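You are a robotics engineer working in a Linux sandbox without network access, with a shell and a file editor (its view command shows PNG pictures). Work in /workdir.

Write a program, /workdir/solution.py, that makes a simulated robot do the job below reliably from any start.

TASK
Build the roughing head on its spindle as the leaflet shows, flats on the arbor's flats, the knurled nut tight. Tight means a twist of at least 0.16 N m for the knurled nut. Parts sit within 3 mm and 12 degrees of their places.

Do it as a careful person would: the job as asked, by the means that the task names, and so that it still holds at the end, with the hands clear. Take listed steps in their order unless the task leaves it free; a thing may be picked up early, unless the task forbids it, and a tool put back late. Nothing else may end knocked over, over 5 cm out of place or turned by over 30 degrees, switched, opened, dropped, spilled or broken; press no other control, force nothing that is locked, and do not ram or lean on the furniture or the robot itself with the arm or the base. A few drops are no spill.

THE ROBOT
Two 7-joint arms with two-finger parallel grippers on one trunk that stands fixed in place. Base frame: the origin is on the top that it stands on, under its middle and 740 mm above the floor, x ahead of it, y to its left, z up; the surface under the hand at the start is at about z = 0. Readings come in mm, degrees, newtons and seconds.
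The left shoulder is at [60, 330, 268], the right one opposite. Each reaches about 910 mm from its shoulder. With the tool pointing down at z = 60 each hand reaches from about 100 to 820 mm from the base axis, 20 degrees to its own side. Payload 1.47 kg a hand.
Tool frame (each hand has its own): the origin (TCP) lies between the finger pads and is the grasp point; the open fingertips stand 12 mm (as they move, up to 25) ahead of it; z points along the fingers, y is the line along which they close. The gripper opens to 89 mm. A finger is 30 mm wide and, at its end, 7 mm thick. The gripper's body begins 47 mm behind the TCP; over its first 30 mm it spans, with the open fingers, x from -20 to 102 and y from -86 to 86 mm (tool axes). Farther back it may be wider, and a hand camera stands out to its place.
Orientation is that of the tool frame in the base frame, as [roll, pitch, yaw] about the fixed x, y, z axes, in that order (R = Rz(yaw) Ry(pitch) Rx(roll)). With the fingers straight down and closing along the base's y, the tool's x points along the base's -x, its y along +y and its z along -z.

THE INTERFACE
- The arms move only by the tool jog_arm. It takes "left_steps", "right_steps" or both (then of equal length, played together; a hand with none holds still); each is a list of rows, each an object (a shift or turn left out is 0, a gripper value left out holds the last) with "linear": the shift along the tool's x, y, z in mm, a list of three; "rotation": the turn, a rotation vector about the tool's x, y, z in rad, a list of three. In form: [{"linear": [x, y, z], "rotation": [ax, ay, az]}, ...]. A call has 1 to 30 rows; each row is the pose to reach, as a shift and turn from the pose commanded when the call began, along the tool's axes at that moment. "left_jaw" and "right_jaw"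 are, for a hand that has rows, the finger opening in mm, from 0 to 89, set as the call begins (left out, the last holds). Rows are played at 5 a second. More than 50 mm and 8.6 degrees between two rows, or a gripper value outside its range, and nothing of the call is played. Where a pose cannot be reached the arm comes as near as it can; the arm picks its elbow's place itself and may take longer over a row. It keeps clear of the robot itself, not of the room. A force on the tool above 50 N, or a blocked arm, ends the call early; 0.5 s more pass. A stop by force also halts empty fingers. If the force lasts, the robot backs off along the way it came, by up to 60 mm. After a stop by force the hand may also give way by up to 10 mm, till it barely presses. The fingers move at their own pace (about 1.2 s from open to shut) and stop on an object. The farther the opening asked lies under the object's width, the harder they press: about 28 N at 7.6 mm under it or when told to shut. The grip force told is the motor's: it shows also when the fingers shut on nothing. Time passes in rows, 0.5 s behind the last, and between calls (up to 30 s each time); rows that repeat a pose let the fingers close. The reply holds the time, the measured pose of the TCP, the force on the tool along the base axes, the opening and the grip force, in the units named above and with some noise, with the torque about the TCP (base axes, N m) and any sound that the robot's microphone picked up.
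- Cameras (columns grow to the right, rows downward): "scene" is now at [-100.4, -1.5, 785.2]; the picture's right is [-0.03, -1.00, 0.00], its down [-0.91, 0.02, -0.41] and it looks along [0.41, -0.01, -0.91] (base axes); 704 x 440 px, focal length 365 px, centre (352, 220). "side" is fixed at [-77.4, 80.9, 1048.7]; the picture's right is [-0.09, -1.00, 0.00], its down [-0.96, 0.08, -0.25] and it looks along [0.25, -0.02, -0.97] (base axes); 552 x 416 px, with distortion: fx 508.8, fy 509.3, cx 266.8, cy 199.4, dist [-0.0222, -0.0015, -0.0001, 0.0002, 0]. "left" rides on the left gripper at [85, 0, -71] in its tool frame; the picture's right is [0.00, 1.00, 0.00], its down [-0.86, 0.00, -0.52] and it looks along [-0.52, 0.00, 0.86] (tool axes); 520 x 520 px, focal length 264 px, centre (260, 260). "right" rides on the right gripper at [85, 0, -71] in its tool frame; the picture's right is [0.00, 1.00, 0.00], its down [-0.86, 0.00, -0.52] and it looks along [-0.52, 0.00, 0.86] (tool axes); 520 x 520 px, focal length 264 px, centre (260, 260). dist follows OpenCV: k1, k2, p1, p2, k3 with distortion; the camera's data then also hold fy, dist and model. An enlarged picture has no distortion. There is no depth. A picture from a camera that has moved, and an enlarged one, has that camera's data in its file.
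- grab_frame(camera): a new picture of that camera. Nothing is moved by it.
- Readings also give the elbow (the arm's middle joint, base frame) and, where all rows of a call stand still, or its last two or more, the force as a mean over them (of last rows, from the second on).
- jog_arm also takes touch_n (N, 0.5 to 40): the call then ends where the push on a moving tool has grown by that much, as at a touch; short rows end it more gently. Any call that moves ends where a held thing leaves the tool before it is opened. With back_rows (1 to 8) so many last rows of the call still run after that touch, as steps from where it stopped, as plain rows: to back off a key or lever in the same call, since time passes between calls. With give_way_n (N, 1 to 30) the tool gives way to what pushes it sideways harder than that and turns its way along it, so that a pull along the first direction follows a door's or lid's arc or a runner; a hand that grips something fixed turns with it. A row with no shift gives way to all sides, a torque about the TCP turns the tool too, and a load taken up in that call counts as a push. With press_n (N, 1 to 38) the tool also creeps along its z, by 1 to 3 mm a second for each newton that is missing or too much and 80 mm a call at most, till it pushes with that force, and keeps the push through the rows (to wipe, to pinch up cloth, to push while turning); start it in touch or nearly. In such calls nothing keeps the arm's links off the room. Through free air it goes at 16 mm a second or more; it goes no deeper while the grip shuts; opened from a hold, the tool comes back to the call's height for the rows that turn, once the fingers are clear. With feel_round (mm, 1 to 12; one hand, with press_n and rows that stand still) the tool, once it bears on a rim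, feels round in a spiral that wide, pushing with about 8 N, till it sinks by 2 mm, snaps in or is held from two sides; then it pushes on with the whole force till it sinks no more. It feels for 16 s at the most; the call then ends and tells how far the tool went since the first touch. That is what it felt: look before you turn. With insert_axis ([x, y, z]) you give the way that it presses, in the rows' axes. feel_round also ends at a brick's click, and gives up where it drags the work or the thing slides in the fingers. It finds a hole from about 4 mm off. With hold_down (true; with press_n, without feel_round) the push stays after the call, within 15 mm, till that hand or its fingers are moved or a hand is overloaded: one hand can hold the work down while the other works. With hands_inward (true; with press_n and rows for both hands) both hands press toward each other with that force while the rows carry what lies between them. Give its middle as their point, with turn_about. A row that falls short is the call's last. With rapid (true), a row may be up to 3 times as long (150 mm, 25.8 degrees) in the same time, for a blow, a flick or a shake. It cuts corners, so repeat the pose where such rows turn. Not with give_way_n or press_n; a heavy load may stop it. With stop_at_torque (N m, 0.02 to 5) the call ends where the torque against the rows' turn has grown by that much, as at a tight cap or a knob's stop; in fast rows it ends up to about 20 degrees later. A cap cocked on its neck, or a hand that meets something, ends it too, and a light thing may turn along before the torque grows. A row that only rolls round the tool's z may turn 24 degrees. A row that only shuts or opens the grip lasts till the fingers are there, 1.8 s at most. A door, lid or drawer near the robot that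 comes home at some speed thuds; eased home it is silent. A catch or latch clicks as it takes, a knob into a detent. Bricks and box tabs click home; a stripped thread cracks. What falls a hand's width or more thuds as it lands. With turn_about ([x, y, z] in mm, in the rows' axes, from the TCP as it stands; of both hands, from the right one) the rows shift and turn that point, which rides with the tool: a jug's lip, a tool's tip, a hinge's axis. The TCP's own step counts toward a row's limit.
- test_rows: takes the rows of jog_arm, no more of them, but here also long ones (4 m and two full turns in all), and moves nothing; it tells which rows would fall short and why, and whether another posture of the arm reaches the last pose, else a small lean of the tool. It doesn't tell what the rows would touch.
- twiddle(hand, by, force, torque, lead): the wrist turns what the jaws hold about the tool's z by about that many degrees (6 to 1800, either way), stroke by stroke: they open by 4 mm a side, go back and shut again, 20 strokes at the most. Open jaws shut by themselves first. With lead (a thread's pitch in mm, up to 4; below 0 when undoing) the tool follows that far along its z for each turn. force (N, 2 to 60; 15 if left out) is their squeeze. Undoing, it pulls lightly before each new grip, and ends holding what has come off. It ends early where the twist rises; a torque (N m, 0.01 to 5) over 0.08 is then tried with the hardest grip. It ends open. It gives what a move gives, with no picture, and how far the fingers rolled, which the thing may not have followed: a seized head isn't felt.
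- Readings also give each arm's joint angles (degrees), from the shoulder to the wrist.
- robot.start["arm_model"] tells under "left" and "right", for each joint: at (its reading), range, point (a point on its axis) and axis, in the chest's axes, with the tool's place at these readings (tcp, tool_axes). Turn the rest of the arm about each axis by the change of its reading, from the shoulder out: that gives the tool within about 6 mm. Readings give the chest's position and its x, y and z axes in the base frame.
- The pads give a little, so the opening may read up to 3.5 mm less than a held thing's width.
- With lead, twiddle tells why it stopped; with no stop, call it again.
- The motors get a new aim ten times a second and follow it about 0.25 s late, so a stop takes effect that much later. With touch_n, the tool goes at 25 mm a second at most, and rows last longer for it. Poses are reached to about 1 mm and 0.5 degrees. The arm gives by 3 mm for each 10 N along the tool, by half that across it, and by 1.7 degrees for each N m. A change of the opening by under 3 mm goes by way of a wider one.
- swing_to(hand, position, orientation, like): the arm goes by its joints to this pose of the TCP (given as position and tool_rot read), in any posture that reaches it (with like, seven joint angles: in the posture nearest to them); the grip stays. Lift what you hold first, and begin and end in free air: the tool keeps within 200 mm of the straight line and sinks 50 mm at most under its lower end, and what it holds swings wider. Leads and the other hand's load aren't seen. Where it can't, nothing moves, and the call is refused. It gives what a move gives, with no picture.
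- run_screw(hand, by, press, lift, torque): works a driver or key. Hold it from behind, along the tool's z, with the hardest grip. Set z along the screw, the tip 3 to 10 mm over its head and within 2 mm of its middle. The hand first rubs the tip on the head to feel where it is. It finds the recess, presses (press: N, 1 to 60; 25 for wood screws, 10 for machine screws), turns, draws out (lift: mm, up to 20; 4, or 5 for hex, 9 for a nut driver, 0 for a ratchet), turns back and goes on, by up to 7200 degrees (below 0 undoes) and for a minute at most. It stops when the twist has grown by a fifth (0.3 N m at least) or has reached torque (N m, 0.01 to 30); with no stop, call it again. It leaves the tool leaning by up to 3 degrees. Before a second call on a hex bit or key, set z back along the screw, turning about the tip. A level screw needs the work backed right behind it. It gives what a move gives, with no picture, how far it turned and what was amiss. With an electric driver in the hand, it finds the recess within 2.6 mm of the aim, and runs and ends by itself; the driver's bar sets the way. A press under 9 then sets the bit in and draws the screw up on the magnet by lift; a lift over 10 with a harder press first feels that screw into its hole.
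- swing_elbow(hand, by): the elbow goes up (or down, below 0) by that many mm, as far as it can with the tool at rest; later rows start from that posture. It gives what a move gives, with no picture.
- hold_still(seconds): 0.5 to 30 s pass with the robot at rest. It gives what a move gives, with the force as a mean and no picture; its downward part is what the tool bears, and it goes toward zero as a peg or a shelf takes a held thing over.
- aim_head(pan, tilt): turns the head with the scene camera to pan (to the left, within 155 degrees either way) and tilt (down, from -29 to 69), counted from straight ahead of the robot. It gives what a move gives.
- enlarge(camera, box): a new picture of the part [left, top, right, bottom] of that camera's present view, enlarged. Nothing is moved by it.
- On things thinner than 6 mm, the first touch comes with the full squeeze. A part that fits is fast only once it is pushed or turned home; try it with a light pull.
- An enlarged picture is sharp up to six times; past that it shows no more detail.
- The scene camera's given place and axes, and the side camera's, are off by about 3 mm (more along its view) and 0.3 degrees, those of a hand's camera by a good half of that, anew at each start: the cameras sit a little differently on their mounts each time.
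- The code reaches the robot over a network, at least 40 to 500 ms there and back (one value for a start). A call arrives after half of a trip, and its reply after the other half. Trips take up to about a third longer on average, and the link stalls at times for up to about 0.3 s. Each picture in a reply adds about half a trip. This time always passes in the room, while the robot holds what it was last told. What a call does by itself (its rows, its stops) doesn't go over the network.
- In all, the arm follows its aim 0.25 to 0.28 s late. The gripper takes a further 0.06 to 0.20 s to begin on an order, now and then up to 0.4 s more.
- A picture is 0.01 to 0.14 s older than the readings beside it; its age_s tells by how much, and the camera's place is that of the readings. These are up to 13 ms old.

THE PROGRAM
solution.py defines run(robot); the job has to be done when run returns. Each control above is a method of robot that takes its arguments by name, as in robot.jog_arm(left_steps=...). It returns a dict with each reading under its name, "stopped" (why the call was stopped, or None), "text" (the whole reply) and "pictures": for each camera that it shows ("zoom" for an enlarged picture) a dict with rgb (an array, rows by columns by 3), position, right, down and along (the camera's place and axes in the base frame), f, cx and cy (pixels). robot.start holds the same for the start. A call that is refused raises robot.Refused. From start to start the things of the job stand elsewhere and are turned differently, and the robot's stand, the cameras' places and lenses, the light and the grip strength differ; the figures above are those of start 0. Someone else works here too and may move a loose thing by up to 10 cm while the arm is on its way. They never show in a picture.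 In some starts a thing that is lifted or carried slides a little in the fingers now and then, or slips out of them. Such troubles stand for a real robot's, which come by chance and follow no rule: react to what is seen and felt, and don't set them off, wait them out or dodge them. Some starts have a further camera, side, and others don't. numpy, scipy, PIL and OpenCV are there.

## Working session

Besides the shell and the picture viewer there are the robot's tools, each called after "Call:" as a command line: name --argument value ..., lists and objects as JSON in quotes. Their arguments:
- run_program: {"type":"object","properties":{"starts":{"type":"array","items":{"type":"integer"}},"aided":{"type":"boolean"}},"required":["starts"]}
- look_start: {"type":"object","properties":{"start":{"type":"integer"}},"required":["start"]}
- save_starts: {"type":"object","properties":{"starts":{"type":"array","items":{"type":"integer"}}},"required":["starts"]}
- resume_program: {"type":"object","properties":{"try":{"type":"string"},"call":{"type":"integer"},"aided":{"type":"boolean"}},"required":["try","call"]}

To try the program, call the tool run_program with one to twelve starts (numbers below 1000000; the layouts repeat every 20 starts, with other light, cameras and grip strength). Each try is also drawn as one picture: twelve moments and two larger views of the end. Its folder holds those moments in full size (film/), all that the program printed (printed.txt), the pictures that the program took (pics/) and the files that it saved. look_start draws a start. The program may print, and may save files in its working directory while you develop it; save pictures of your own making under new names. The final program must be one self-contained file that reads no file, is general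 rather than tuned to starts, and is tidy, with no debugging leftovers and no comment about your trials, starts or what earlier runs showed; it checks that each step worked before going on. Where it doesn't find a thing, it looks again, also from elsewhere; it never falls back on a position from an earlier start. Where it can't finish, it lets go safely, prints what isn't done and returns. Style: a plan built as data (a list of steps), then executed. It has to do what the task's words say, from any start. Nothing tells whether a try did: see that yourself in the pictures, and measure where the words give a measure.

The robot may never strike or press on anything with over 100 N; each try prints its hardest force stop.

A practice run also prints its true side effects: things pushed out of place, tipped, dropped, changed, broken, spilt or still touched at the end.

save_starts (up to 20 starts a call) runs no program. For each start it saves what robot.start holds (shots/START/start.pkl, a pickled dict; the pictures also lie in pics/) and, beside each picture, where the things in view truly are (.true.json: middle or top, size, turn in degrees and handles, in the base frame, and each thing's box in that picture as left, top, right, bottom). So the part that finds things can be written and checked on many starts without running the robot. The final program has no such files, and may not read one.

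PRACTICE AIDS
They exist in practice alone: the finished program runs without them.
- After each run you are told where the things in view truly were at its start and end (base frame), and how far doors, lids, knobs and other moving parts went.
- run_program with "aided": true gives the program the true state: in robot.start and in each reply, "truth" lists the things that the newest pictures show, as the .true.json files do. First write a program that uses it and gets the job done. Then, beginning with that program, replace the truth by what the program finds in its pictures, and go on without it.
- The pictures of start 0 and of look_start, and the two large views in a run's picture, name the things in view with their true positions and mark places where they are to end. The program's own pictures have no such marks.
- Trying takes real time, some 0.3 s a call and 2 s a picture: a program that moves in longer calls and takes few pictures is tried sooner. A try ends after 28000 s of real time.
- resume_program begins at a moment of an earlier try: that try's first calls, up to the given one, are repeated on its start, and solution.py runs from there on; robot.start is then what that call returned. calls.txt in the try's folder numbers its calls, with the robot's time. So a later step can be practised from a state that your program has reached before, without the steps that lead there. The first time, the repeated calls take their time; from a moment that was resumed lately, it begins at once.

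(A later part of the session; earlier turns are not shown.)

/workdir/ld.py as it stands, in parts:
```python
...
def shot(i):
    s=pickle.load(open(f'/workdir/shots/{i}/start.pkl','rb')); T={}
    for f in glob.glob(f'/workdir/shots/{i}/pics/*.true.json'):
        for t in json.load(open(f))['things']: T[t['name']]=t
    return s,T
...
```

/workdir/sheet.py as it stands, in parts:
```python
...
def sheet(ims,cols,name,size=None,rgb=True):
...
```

```bash
cd /workdir; cat src/12_parts.py src/14_edges.py; cat t.py; cat base.py ld.py kin.py
```

```text
SIGHT_STEP, SIGHT_HEIGHT = 2.0, 11.0


def ring(layer, radius, count=12):
    """The layer as seen from each cell at `count` points on a circle round it."""
    reach = int(radius / SIGHT_STEP) + 1
    wide = cv2.copyMakeBorder(layer, reach, reach, reach, reach, cv2.BORDER_REPLICATE)
    cells = np.rint(heading(np.arange(count) * 360 / count)[:, :2] * radius / SIGHT_STEP).astype(int) + reach
    return np.array([wide[i:i + layer.shape[0], j:j + layer.shape[1]] for i, j in cells])


def table_contrast(view, xs, ys):
    """How the picture, laid on the table, differs from the table round about: lightness, blueness, redness."""
    colours, seen = view.colours(table_grid(xs, ys, SIGHT_HEIGHT))
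    small = np.clip((colours[::3, ::3] - 2.0) * 70, 0, 255).astype(np.uint8)
    table = cv2.resize(cv2.medianBlur(np.ascontiguousarray(small), 25), colours.shape[1::-1]) / np.float32(70) + 2.0
    r, g, b = np.moveaxis(colours - table, -1, 0)
    return (r + g + b) / 3, b - (r + g) / 2, r - g, seen


def likeness(part, light, blue, red):
    """For each cell, from 0 to 1: how much it looks like the middle of this part."""
    def quantile(layer, radius, rank):
        return np.sort(ring(layer, radius), 0)[rank]

    off_tint = np.hypot(blue - part.tint[0], red - part.tint[1]) / (0.1 + 0.3 * np.hypot(*part.tint))
    coloured = np.exp(-quantile(off_tint, 0.65 * part.radius, 8) ** 2)
    not_table = np.hypot(np.hypot(blue, red) * 3, light)
    bore = quantile(light, 10, 2) - cv2.erode(cv2.blur(light, (2, 2)), np.ones((2, 2)))
    if part.keyed:
        body = np.clip(quantile(not_table, 0.8 * part.radius, 1) / 0.55, 0, 1) ** 2
        bore = np.clip(0.3 + bore / 0.5, 0, 1)
        around = quantile(not_table, part.radius + 14, 6)
    else:
        body = np.clip(quantile(not_table, 11, 4) / 0.25, 0.3, 1)
        bore = np.clip(bore / 0.7, 0, 1)
        around = quantile(not_table, part.radius + 10, 7)
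    return coloured * body * bore * np.exp(-(around / 0.4) ** 2)


def sight_parts(views, parts, ruled_out, area=(-120, 700, -700, 700)):
    """For each part its likeliest place on the table, as (score, place)."""
    xs, ys = np.arange(*area[:2], SIGHT_STEP), np.arange(*area[2:], SIGHT_STEP)
    grid = table_grid(xs, ys, 0.0)
    scores = {part: 0 for part in parts}
    for view in views:
        *contrast, seen = table_contrast(view, xs, ys)
        for part in parts:
            score = likeness(part, *contrast) * seen
            scores[part] = scores[part] + cv2.dilate(score, np.ones((3, 3))) + 0.1 * score
    found = {}
    for part, score in scores.items():
        score = cv2.blur(score, (3, 3)) * ~ruled_out(part, grid)
        cell = np.unravel_index(score.argmax(), score.shape)
        found[part] = (float(score[cell]), grid[cell])
    return found


# ------------------------------------------------------------------ fitting outlines to pictures
# An outline is an array (n, 2, 3): points on a thing's edges, each with a second one just along the edge.

def arc(radius, z, count, start=0.0, end=360.0, centre=(0.0, 0.0)):
    angles = start + (np.arange(count) + 0.5) * (end - start) / count
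    return at_height(centre, z) + radius * heading(angles[:, None] + [0.0, 0.2])


def line(start, end, count):
    shares = (np.arange(count)[:, None] + [0.5, 0.51]) / count
    return np.array(start) + shares[..., None] * np.subtract(end, start)


def edge_normals(pixels):
    along = pixels[..., 1, :] - pixels[..., 0, :]
    return along[..., ::-1] * [1, -1] / (np.linalg.norm(along, axis=-1, keepdims=True) + 1e-9)


def nearest_edges(view, pixels, reach):
    """Across each outline point: the picture's edge, its normal, and whether there is one."""
    normals = edge_normals(pixels)
    offsets = np.arange(-reach - 1.0, reach + 1.01, 0.5)
    across = pixels[:, :1] + offsets[:, None] * normals[:, None]
    along = normals[:, None, ::-1] * [1, -1]
    profile = sum(cv2.remap(view.smooth, (across + k * along).astype(np.float32), None, cv2.INTER_CUBIC)
                  for k in (-2, -1, 0, 1, 2)) / 5
    slope = np.linalg.norm(profile[:, 2:] - profile[:, :-2], axis=-1)
    peaks = (slope[:, 1:-1] >= slope[:, :-2]) & (slope[:, 1:-1] >= slope[:, 2:])
    merit = np.sqrt(slope[:, 1:-1]) * peaks * np.exp(-(offsets[2:-2] / reach) ** 2)
    best, rows = merit.argmax(1) + 1, np.arange(len(pixels))
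    before, top, after = (slope[rows, best + k] for k in (-1, 0, 1))
    offset = offsets[best + 1] + 0.25 * np.clip((after - before) / (2 * top - before - after + 1e-6), -1, 1)
    found = (merit.max(1) > 1.5) & view.shows(pixels[:, 0], reach + 3)
    return pixels[:, 0] + offset[:, None] * normals, normals, found


def fit_outlines(views, project, guess, spread, reaches):
    """Adjusts the values so that the outlines, as project(values) draws them in each view, lie on edges.

    Returns the values and, for each view, which outline points met an edge."""
    values = guess = np.array(guess, float)
    for reach in reaches:
        edges = [nearest_edges(view, pixels, reach) for view, pixels in zip(views, project(values))]

        def gaps(trial):
            return [((pixels[:, 0] - edge) * normals).sum(-1)
                    for pixels, (edge, normals, _) in zip(project(trial), edges)]

        def misfit(trial):
            gap = np.concatenate([gap[found] for gap, (_, _, found) in zip(gaps(trial), edges)])
            soft = max(0.6, reach / 6)
            return np.r_[np.sign(gap) * soft * np.sqrt(np.log1p((gap / soft) ** 2)), (trial - guess) / spread]

        values = least_squares(misfit, values, x_scale=spread, max_nfev=15).x
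    return values, [found & (np.abs(gap) < 1.5) for gap, (_, _, found) in zip(gaps(values), edges)]
from ld import *
L=pickle.load(open('runs/003_start0/log.pkl','rb'))
V=[View(l['pic']) for l in L if l['tag'] in('arbor','all')]
names='px py pz sx sy sr sz bx by bz hr hz cr cz tr tz'.split()
d0=dict(px=60,py=45,pz=6,sx=49.5,sy=34.5,sr=4.8,sz=8.5,bx=33,by=30,bz=33,hr=23,hz=57,cr=12,cz=70,tr=3,tz=132)
def model(d,eye):
    o=[]
    for s in (-1,1):
        o+=[line((-d['px']+4,s*d['py'],d['pz']),(d['px']-4,s*d['py'],d['pz']),16),line((s*d['px'],-d['py']+4,d['pz']),(s*d['px'],d['py']-4,d['pz']),12)]
        o+=[arc(d['sr'],d['sz'],12,centre=(s*d['sx'],t*d['sy'])) for t in (-1,1)]
    a=bearing(eye)
    o+=[arc(d['hr'],d['hz'],30,a+100,a+260),arc(d['cr'],d['cz'],30),arc(d['tr'],d['tz'],16)]
    return np.concatenate(o)
def hidden(P,eye):
    R=P[:,None]+np.linspace(0.5,150,120)[:,None]*((eye-P)/np.linalg.norm(eye-P,axis=1)[:,None])[:,None]
    r=np.hypot(R[...,0],R[...,1]); z=R[...,2]
    return (((abs(R[...,0])<34)&(abs(R[...,1])<31)&(z<36))|((r<21)&(z<57))|((r<25)&(z<60)&(P[:,2:]<40))|((r<11)&(z<69))|((r<6.5)&(z<132)&(P[:,2:]<100))).any(1)
F0=Frame.level([190,100.7,0],90); eyes=[F0.inner(v.camera.origin) for v in V]; vis=[~hidden(model(d0,e)[:,0],e) for e in eyes]
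def project(x):
    F=Frame.level([x[0],x[1],0],x[2]); d=dict(zip(names,x[9:]))
    return [v.pixels(F.outer(model(d,e)[m]),v.told.nudged(x[3:9])) for v,e,m in zip(V,eyes,vis)]
x0=np.r_[190,100.7,90,-0.7,-.37,-.13,.07,-.19,-.08,[d0[n] for n in names]]; sp=np.r_[3,3,3,2,2,2,.2,.2,.2,np.ones(len(names))*2]; sp[9+names.index('cz')]=.01
x,ok=fit_outlines(V,project,x0,sp,(8,6,4,3,3))
print(x[:9],{n:round(v,2) for n,v in zip(names,x[9:].tolist())},[o.mean().round(2) for o in ok])
P=project(x); sheet([draw(V[k],P[k][:,0],ok[k],1.4) for k in (0,3,4,9)],2,'a')
import numpy as np, pickle
from scipy.spatial.transform import Rotation as Rot
def pose(r,h):
    return np.array(r[h+'_position'],float), Rot.from_euler('xyz',r[h+'_tool_rot'],degrees=True).as_matrix()
def down(yaw):
    a=np.radians(yaw); x=np.array([np.cos(a),np.sin(a),0]); z=np.array([0,0,-1.]); return np.c_[x,np.cross(z,x),z]
def proj(c,P):
    d=np.asarray(P,float)-c['position']; z=d@c['along']
    return np.stack([c['cx']+c['f']*(d@c['right'])/z, c['cy']+c['f']*(d@c['down'])/z],-1)
def back(c,uv,z):
    uv=np.asarray(uv,float)
    d=np.array(c['along'])+np.multiply.outer((uv[...,0]-c['cx'])/c['f'],c['right'])+np.multiply.outer((uv[...,1]-c['cy'])/c['f'],c['down'])
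    return c['position']+d*((z-c['position'][2])/d[...,2])[...,None]
class A:
    def __init__(s,robot):
        s.robot=robot; s.r=robot.start; s.log=[]; s.cmd={h:pose(s.r,h) for h in ('left','right')}
    def rows(s,h,p,R,step=40,ang=7):
        p0,R0=s.cmd[h]; d=R0.T@(np.array(p)-p0); w=Rot.from_matrix(R0.T@R).as_rotvec()
        n=int(max(1,np.ceil(np.linalg.norm(d)/step),np.ceil(np.degrees(np.linalg.norm(w))/ang)))
        return [dict(linear=(d*k/n).tolist(),rotation=(w*k/n).tolist()) for k in range(1,n+1)]
    def go(s,h,p,R,jaw=None,step=40,ang=7,**kw):
        rows=s.rows(h,p,R,step,ang)
        if jaw is not None: kw[h+'_jaw']=jaw
        if len(rows)>30:
            s.jog(h,rows[:30],**kw); return s.go(h,p,R,jaw,step,ang)
        s.jog(h,rows,**kw)
        p1,R1=pose(s.r,h); print('go',np.round(p,1),'err',np.round(p1-p,2),np.round(np.degrees(Rot.from_matrix(R1@R.T).as_rotvec()),2),s.r['stopped'],s.r[h+'_ft_force'],s.r[h+'_opening'],s.r[h+'_joint angles'])
        return s.r
    def jog(s,h,rows,**kw):
        s.r=s.robot.jog_arm(**{h+'_steps':rows},**kw)
        p,R=s.cmd[h]; p1=p+R@rows[-1].get('linear',[0,0,0]); R1=R@Rot.from_rotvec(rows[-1].get('rotation',[0,0,0])).as_matrix()
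        pm,Rm=pose(s.r,h)
        if s.r['stopped'] or np.linalg.norm(pm-p1)>4:
            ax=p1-p
            if s.r['stopped'] and 'row\'s line' in s.r['stopped'] and np.linalg.norm(ax)>0: ax/=np.linalg.norm(ax); p1=p+ax*(ax@(pm-p)); R1=R
            else: p1,R1=pm,Rm
        s.cmd[h]=(p1,R1); return s.r
    def show(s,h,t):
        r=s.r; print(t,r[h+'_position'],r[h+'_tool_rot'],r[h+'_ft_force'],r[h+'_torque'],r[h+'_opening'],r[h+'_gripper_force'],(r['stopped'] or '')[:60],r['time'],[l for l in r['text'].split('\n') if not l.startswith(('time','left','right','chest','head','stopped'))])
    def cam(s,h):
        p,R=pose(s.r,h)
        return dict(position=p+R@[85,0,-71],right=R@[0,1,0],down=R@[-.8567,0,-.5158],along=R@[-.5158,0,.8567],f=s.robot.start['pictures'][h]['f'],cx=260,cy=260)
    def zoom(s,h,P,mm,tag=''):
        c=s.cam(h); u,v=proj(c,P); r=max(43.4,mm*c['f']/((np.array(P)-c['position'])@c['along']))
        r=min(r,259); u=np.clip(u,r,519-r); v=np.clip(v,r,519-r)
        z=s.robot.enlarge(camera=h,box=[int(u-r),int(v-r),int(u-r)+int(2*r+1),int(v-r)+int(2*r+1)])
        pic=z['pictures']['zoom']; s.log.append(dict(tag=tag,pic=pic,hand=h,pose=pose(s.r,h),opening=s.r[h+'_opening'],truth=z.get('truth'))); return pic
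    def save(s,name='log.pkl'):
        pickle.dump(s.log,open(name,'wb'))
import glob,pickle,json,sys,time
sys.path.insert(0,'/workdir')
from sheet import sheet
for _f in sorted(glob.glob('/workdir/src/*.py')): exec(compile(open(_f).read(),_f,'exec'))
np.set_printoptions(suppress=True,precision=2,linewidth=170)
def shot(i):
    s=pickle.load(open(f'/workdir/shots/{i}/start.pkl','rb')); T={}
    for f in glob.glob(f'/workdir/shots/{i}/pics/*.true.json'):
        for t in json.load(open(f))['things']: T[t['name']]=t
    return s,T
def draw(view,pix,ok=None,scale=1):
    im=cv2.resize(view.rgb,None,fx=scale,fy=scale,interpolation=cv2.INTER_CUBIC)
    for k,p in enumerate(pix):
        if np.abs(p).max()<3000: cv2.circle(im,tuple(int(round(c)) for c in ((p+.5)*scale-.5)*8),9,(0,255,0) if ok is None or ok[k] else (255,0,0),-1,cv2.LINE_AA,3)
    return im
def rotm(axis,deg):
    a=np.radians(deg); x,y,z=axis; K=np.array([[0,-z,y],[z,0,-x],[-y,x,0]])
    return np.eye(3)+np.sin(a)*K+(1-np.cos(a))*K@K
class Kin:
    def __init__(s,start,h):
        m=start['arm_model'][h]; s.at=np.array(m['at']); s.lo,s.hi=np.array(m['range']).T
        o=np.array([0,0,268.]); s.pt=np.array(m['point'])+o; s.ax=np.array(m['axis']); s.ax/=np.linalg.norm(s.ax,axis=1)[:,None]
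        s.tcp=np.array(m['tcp'])+o; s.R=np.array(m['tool_axes']).T
    def fk(s,q):
        R=np.eye(3); t=np.zeros(3); P=[]; A=[]
        for i in range(7):
            P.append(R@s.pt[i]+t); A.append(R@s.ax[i])
            Q=rotm(s.ax[i],q[i]-s.at[i]); t=t+R@(s.pt[i]-Q@s.pt[i]); R=R@Q
        return R@s.tcp+t,R@s.R,np.array(P),np.array(A)
    def ik(s,p,R,q,fixed=()):
        q=np.array(q,float); free=[i for i in range(7) if i not in fixed]
        for it in range(80):
            p0,R0,P,A=s.fk(q); e=np.r_[p-p0,200*Rot.from_matrix(R@R0.T).as_rotvec()]
            if np.linalg.norm(e)<.2: return q
            J=np.vstack([np.cross(A,p0-P).T,200*A.T])[:,free]
            d=J.T@np.linalg.solve(J@J.T+25*np.eye(6),e); d*=min(1,.3/np.abs(d).max()); q[free]+=np.degrees(d)
        return None
```

View /workdir/start0/pics/000_scene.png

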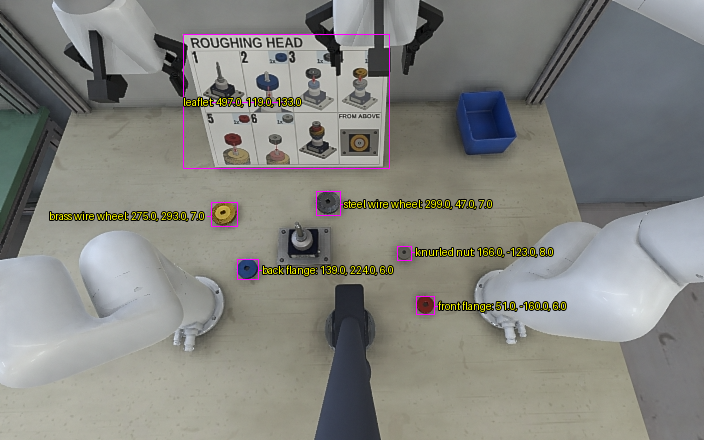

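```bash
cd /workdir; cat sheet.py dev.py; python t.py; ls runs/005_start0 runs/005_start0/* | head -80; python - <<'E'
from ld import *
s,T=shot(0)
for k,t in T.items(): print(k,t)
print(s.keys())
L=pickle.load(open('runs/005_start0/log.pkl','rb'))
print([(i,l['tag']) for i,l in enumerate(L)])
E
```

```text
import cv2,numpy as np
def sheet(ims,cols,name,size=None,rgb=True):
    ims=[np.ascontiguousarray(i[...,::-1] if rgb and i.ndim==3 else i) for i in ims]
    ims=[cv2.cvtColor(i,cv2.COLOR_GRAY2BGR) if i.ndim==2 else i for i in ims]
    if size: ims=[cv2.resize(i,(size,int(size*i.shape[0]/i.shape[1])),interpolation=cv2.INTER_AREA) for i in ims]
    h=max(i.shape[0] for i in ims); w=max(i.shape[1] for i in ims)
    rows=-(-len(ims)//cols); o=np.zeros((rows*h,cols*w,3),np.uint8)
    for k,i in enumerate(ims): o[k//cols*h:k//cols*h+i.shape[0],k%cols*w:k%cols*w+i.shape[1]]=i
    cv2.imwrite('/workdir/v/'+name+'.png',o)
from base import *
from sheet import *
import json,glob
def shot(i):
    s=pickle.load(open(f'shots/{i}/start.pkl','rb')); T={}
    for f in glob.glob(f'shots/{i}/pics/*.true.json'):
        for t in json.load(open(f))['things']: T[t['name']]=t
    return s,T
def ortho(c,z=0,x=(900,-300),y=(800,-800),mm=4):
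    X,Y=np.meshgrid(np.arange(x[0],x[1],-mm),np.arange(y[0],y[1],-mm),indexing='ij')
    uv=proj(c,np.stack([X,Y,X*0+z],-1)).astype(np.float32)
    return cv2.remap(c['rgb'],uv[...,0],uv[...,1],cv2.INTER_LINEAR)
[189.75 100.92  89.92  -1.12   0.84  -1.59   0.22  -0.06  -0.15] {'px': 58.95, 'py': 43.87, 'pz': 7.77, 'sx': 48.82, 'sy': 33.86, 'sr': 4.77, 'sz': 9.71, 'bx': 33.0, 'by': 30.0, 'bz': 33.0, 'hr': 21.78, 'hz': 56.24, 'cr': 11.56, 'cz': 70.0, 'tr': 2.94, 'tz': 133.84} [np.float64(0.64), np.float64(0.96), np.float64(0.66), np.float64(0.97), np.float64(0.67), np.float64(0.98), np.float64(0.61), np.float64(0.97), np.float64(0.66), np.float64(0.9), np.float64(0.71), np.float64(0.99)]
runs/005_start0/calls.txt
runs/005_start0/film.png
runs/005_start0/log.pkl
runs/005_start0/printed.txt
runs/005_start0/solution.py

runs/005_start0:
calls.txt
film
film.png
log.pkl
pics
printed.txt
solution.py

runs/005_start0/film:
00_0s.png
01_15s.png
02_27s.png
03_38s.png
04_51s.png
05_66s.png
06_79s.png
07_94s.png
08_106s.png
09_121s.png
10_135s.png
11_159s.png

runs/005_start0/pics:
000_left.json
000_left.png
000_right.json
000_right.png
000_scene.json
000_scene.png
000_side.json
000_side.png
006_zoom.json
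006_zoom.png
008_zoom.json
008_zoom.png
010_zoom.json
010_zoom.png
013_zoom.json
013_zoom.png
018_zoom.json
018_zoom.png
019_right.json
019_right.png
022_zoom.json
022_zoom.png
025_zoom.json
025_zoom.png
030_zoom.json
030_zoom.png
033_zoom.json
033_zoom.png
035_zoom.json
035_zoom.png
037_zoom.json
037_zoom.png
042_zoom.json
042_zoom.png
043_right.json
043_right.png
046_zoom.json
046_zoom.png
048_zoom.json
048_zoom.png
051_zoom.json
051_zoom.png
054_zoom.json
054_zoom.png
059_zoom.json
059_zoom.png
061_zoom.json
061_zoom.png
064_zoom.json
064_zoom.png
back flange {'name': 'back flange', 'centre': [139.0, 224.0, 6.0], 'size': [44.0, 44.0, 11.0], 'yaw': -109.0, 'tilt': 0, 'foot_top_z': [0.0, 11.0]}
steel wire wheel {'name': 'steel wire wheel', 'centre': [299.0, 47.0, 7.0], 'size': [58.0, 58.0, 13.0], 'yaw': -162.0, 'tilt': 0, 'foot_top_z': [0.0, 13.0], 'box': [45, 110, 94, 157]}
brass wire wheel {'name': 'brass wire wheel', 'centre': [275.0, 293.0, 7.0], 'size': [58.0, 58.0, 13.0], 'yaw': -64.0, 'tilt': 0, 'foot_top_z': [0.0, 13.0], 'box': [225, 89, 269, 139]}
front flange {'name': 'front flange', 'centre': [51.0, -160.0, 6.0], 'size': [36.0, 36.0, 11.0], 'yaw': 101.0, 'tilt': 0, 'foot_top_z': [0.0, 11.0]}
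knurled nut {'name': 'knurled nut', 'centre': [166.0, -123.0, 8.0], 'size': [30.0, 30.0, 16.0], 'yaw': 132.0, 'tilt': 0, 'foot_top_z': [0.0, 16.0]}
leaflet {'name': 'leaflet', 'centre': [497.0, 119.0, 133.0], 'size': [420.0, 193.0, 265.0], 'yaw': -91.0, 'tilt': 0, 'foot_top_z': [0.0, 265.0], 'box': [0, 203, 277, 431]}
dict_keys(['stopped', 'text', 'time', 'left_position', 'left_tool_rot', 'left_ft_force', 'left_torque', 'left_opening', 'left_gripper_force', 'left_joint angles', 'left_elbow', 'right_position', 'right_tool_rot', 'right_ft_force', 'right_torque', 'right_opening', 'right_gripper_force', 'right_joint angles', 'right_elbow', 'chest position', 'chest axes', 'head pan, tilt', 'pictures', 'arm_model'])
[(0, 'back flange far'), (1, 'back flange near'), (2, 'back flange open'), (3, 'back flange shut'), (4, 'back flange held'), (5, 'back flange whole'), (6, 'back flange down'), (7, 'back flange done'), (8, 'steel wire wheel far'), (9, 'steel wire wheel near'), (10, 'steel wire wheel open'), (11, 'steel wire wheel shut'), (12, 'steel wire wheel held'), (13, 'steel wire wheel whole'), (14, 'steel wire wheel down'), (15, 'steel wire wheel down'), (16, 'steel wire wheel down'), (17, 'steel wire wheel done'), (18, 'brass wire wheel far'), (19, 'brass wire wheel near'), (20, 'brass wire wheel open'), (21, 'brass wire wheel shut'), (22, 'brass wire wheel held'), (23, 'brass wire wheel whole'), (24, 'brass wire wheel down'), (25, 'brass wire wheel done'), (26, 'front flange far'), (27, 'front flange near'), (28, 'front flange open'), (29, 'front flange shut'), (30, 'front flange held'), (31, 'front flange whole'), (32, 'front flange down'), (33, 'front flange done'), (34, 'knurled nut far'), (35, 'knurled nut near'), (36, 'knurled nut open'), (37, 'knurled nut shut'), (38,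 'knurled nut held'), (39, 'knurled nut whole'), (40, 'knurled nut down'), (41, 'knurled nut tw'), (42, 'knurled nut done')]
```

```bash
cd /workdir; python - <<'E'
from ld import *
L=pickle.load(open('runs/005_start0/log.pkl','rb'))
sheet([L[i]['pic']['rgb'] for i in (1,2,3,4,9,10,11,12,27,28,29,30,35,36,37,38)],4,'a',size=380)
sheet([L[i]['pic']['rgb'] for i in (5,6,7,13,14,16,17,25,31,32,33,39,40,41,42,20)],4,'b',size=380)
for i in (1,2,3,4,9,10,11,12,35,36,37,38): print(i,L[i]['pose'][0],L[i]['opening'],L[i]['pic']['f'],L[i]['pic']['rgb'].shape)
E
cat runs/005_start0/solution.py | tail -50
```

```text
1 [143.3 213.6 158.7] 67.9 1579.1 (520, 520, 3)
2 [143.4 214.  155.3] 67.9 1579.1 (520, 520, 3)
3 [143.4 214.  155.4] 33.9 1579.1 (520, 520, 3)
4 [189.2 100.6 165.6] 33.9 988.4 (520, 520, 3)
9 [297.7  46.9  79.5] 82.2 1040.8 (520, 520, 3)
10 [297.9  47.1  22.9] 82.2 734.7 (520, 520, 3)
11 [298.1  46.9  23.2] 57.7 738.6 (520, 520, 3)
12 [188.3 101.9 164.9] 57.7 750.7 (520, 520, 3)
35 [ 166.1 -124.6   80.4] 53.7 1579.1 (520, 520, 3)
36 [ 165.8 -125.1   27.9] 53.7 1461.5 (520, 520, 3)
37 [ 165.8 -125.1   28. ] 27.5 1461.5 (520, 520, 3)
38 [189.8 102.1 168.3] 27.5 1493.3 (520, 520, 3)
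        p,R=pose(s.r,h)
        return dict(position=p+R@[85,0,-71],right=R@[0,1,0],down=R@[-.8567,0,-.5158],along=R@[-.5158,0,.8567],f=s.robot.start['pictures'][h]['f'],cx=260,cy=260)
    def zoom(s,h,P,mm,tag=''):
        c=s.cam(h); u,v=proj(c,P); r=max(43.4,mm*c['f']/((np.array(P)-c['position'])@c['along']))
        r=min(r,259); u=np.clip(u,r,519-r); v=np.clip(v,r,519-r)
        z=s.robot.enlarge(camera=h,box=[int(u-r),int(v-r),int(u-r)+int(2*r+1),int(v-r)+int(2*r+1)])
        pic=z['pictures']['zoom']; s.log.append(dict(tag=tag,pic=pic,hand=h,pose=pose(s.r,h),opening=s.r[h+'_opening'],truth=z.get('truth'))); return pic
    def save(s,name='log.pkl'):
        pickle.dump(s.log,open(name,'wb'))
def wrap(a,p=360): return (a+p/2)%p-p/2
def run(robot):
    a=A(robot); h='right'
    S=np.array([190,100.8,0.]); SY=90
    T={t['name']:t for t in robot.start['truth']}
    a.go('left',[300,500,342],down(180))
    plan=[('back flange',44,25.3,68,50),('steel wire wheel',58,23,79,0),('brass wire wheel',58,23,92,60),('front flange',36,26,105,0),('knurled nut',30,29,116,60)]
    for name,d,gz,seat,yaw in plan:
        P=np.array(T[name]['centre'])*[1,1,0]
        a.go(h,pose(a.r,h)[0]*[1,1,0]+[0,0,200],a.cmd[h][1],jaw=89)
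        a.go(h,[260,0,200],down(60))
        if name=='front flange': yaw=60
        a.go(h,P+[0,0,200],down(yaw))
        a.zoom(h,P+[0,0,10],45,name+' far')
        a.go(h,P+[0,0,80],down(yaw),jaw=min(89,d+24))
        a.zoom(h,P+[0,0,10],d*.7,name+' near')
        a.go(h,P+[0,0,gz],down(yaw),step=20)
        a.zoom(h,P+[0,0,10],d*.7,name+' open')
        a.jog(h,[dict(linear=[0,0,0])]*6,right_jaw=d-10); a.show(h,'grip')
        a.zoom(h,P+[0,0,10],d*.7,name+' shut')
        a.go(h,P+[0,0,190],down(yaw))
        y2=yaw+wrap(SY-T[name]['yaw'],180) if d>30 else 60
        a.go(h,[260,0,190],down(yaw))
        a.go(h,S+[0,0,132+gz+8],down(y2))
        a.zoom(h,S+[0,0,132+18],d*.7,name+' held')
        a.log.append(dict(tag=name+' whole',pic=robot.grab_frame(camera=h)['pictures'][h]))
        for k in range(3):
            dz=(pose(a.r,h)[0][2]-(seat+gz-2)) if d>30 else 22
            a.jog(h,[dict(linear=[0,0,dz*k/30]) for k in range(1,31)],touch_n=8); a.show(h,'down')
            a.zoom(h,pose(a.r,h)[0]-[0,0,gz-10],d*.7,name+' down')
            if pose(a.r,h)[0][2]<seat+gz+1.5 or d==30: break
        if d==30:
            for k in range(3):
                a.r=robot.twiddle(hand=h,by=1800,force=15,torque=0.25,lead=1.25); a.show(h,'twiddle'); print(a.r['stopped']); a.cmd[h]=pose(a.r,h)
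                a.zoom(h,S+[0,0,130],25,name+' tw')
                if a.r['stopped']: break
        a.jog(h,[dict(linear=[0,0,0])]*4,right_jaw=min(89,d+24)); a.show(h,'open')
        a.go(h,S+[0,0,200],a.cmd[h][1])
        a.zoom(h,S+[0,0,110],40,name+' done')
        print([t for t in a.r['truth'] if t['name']==name])
        a.save()
```

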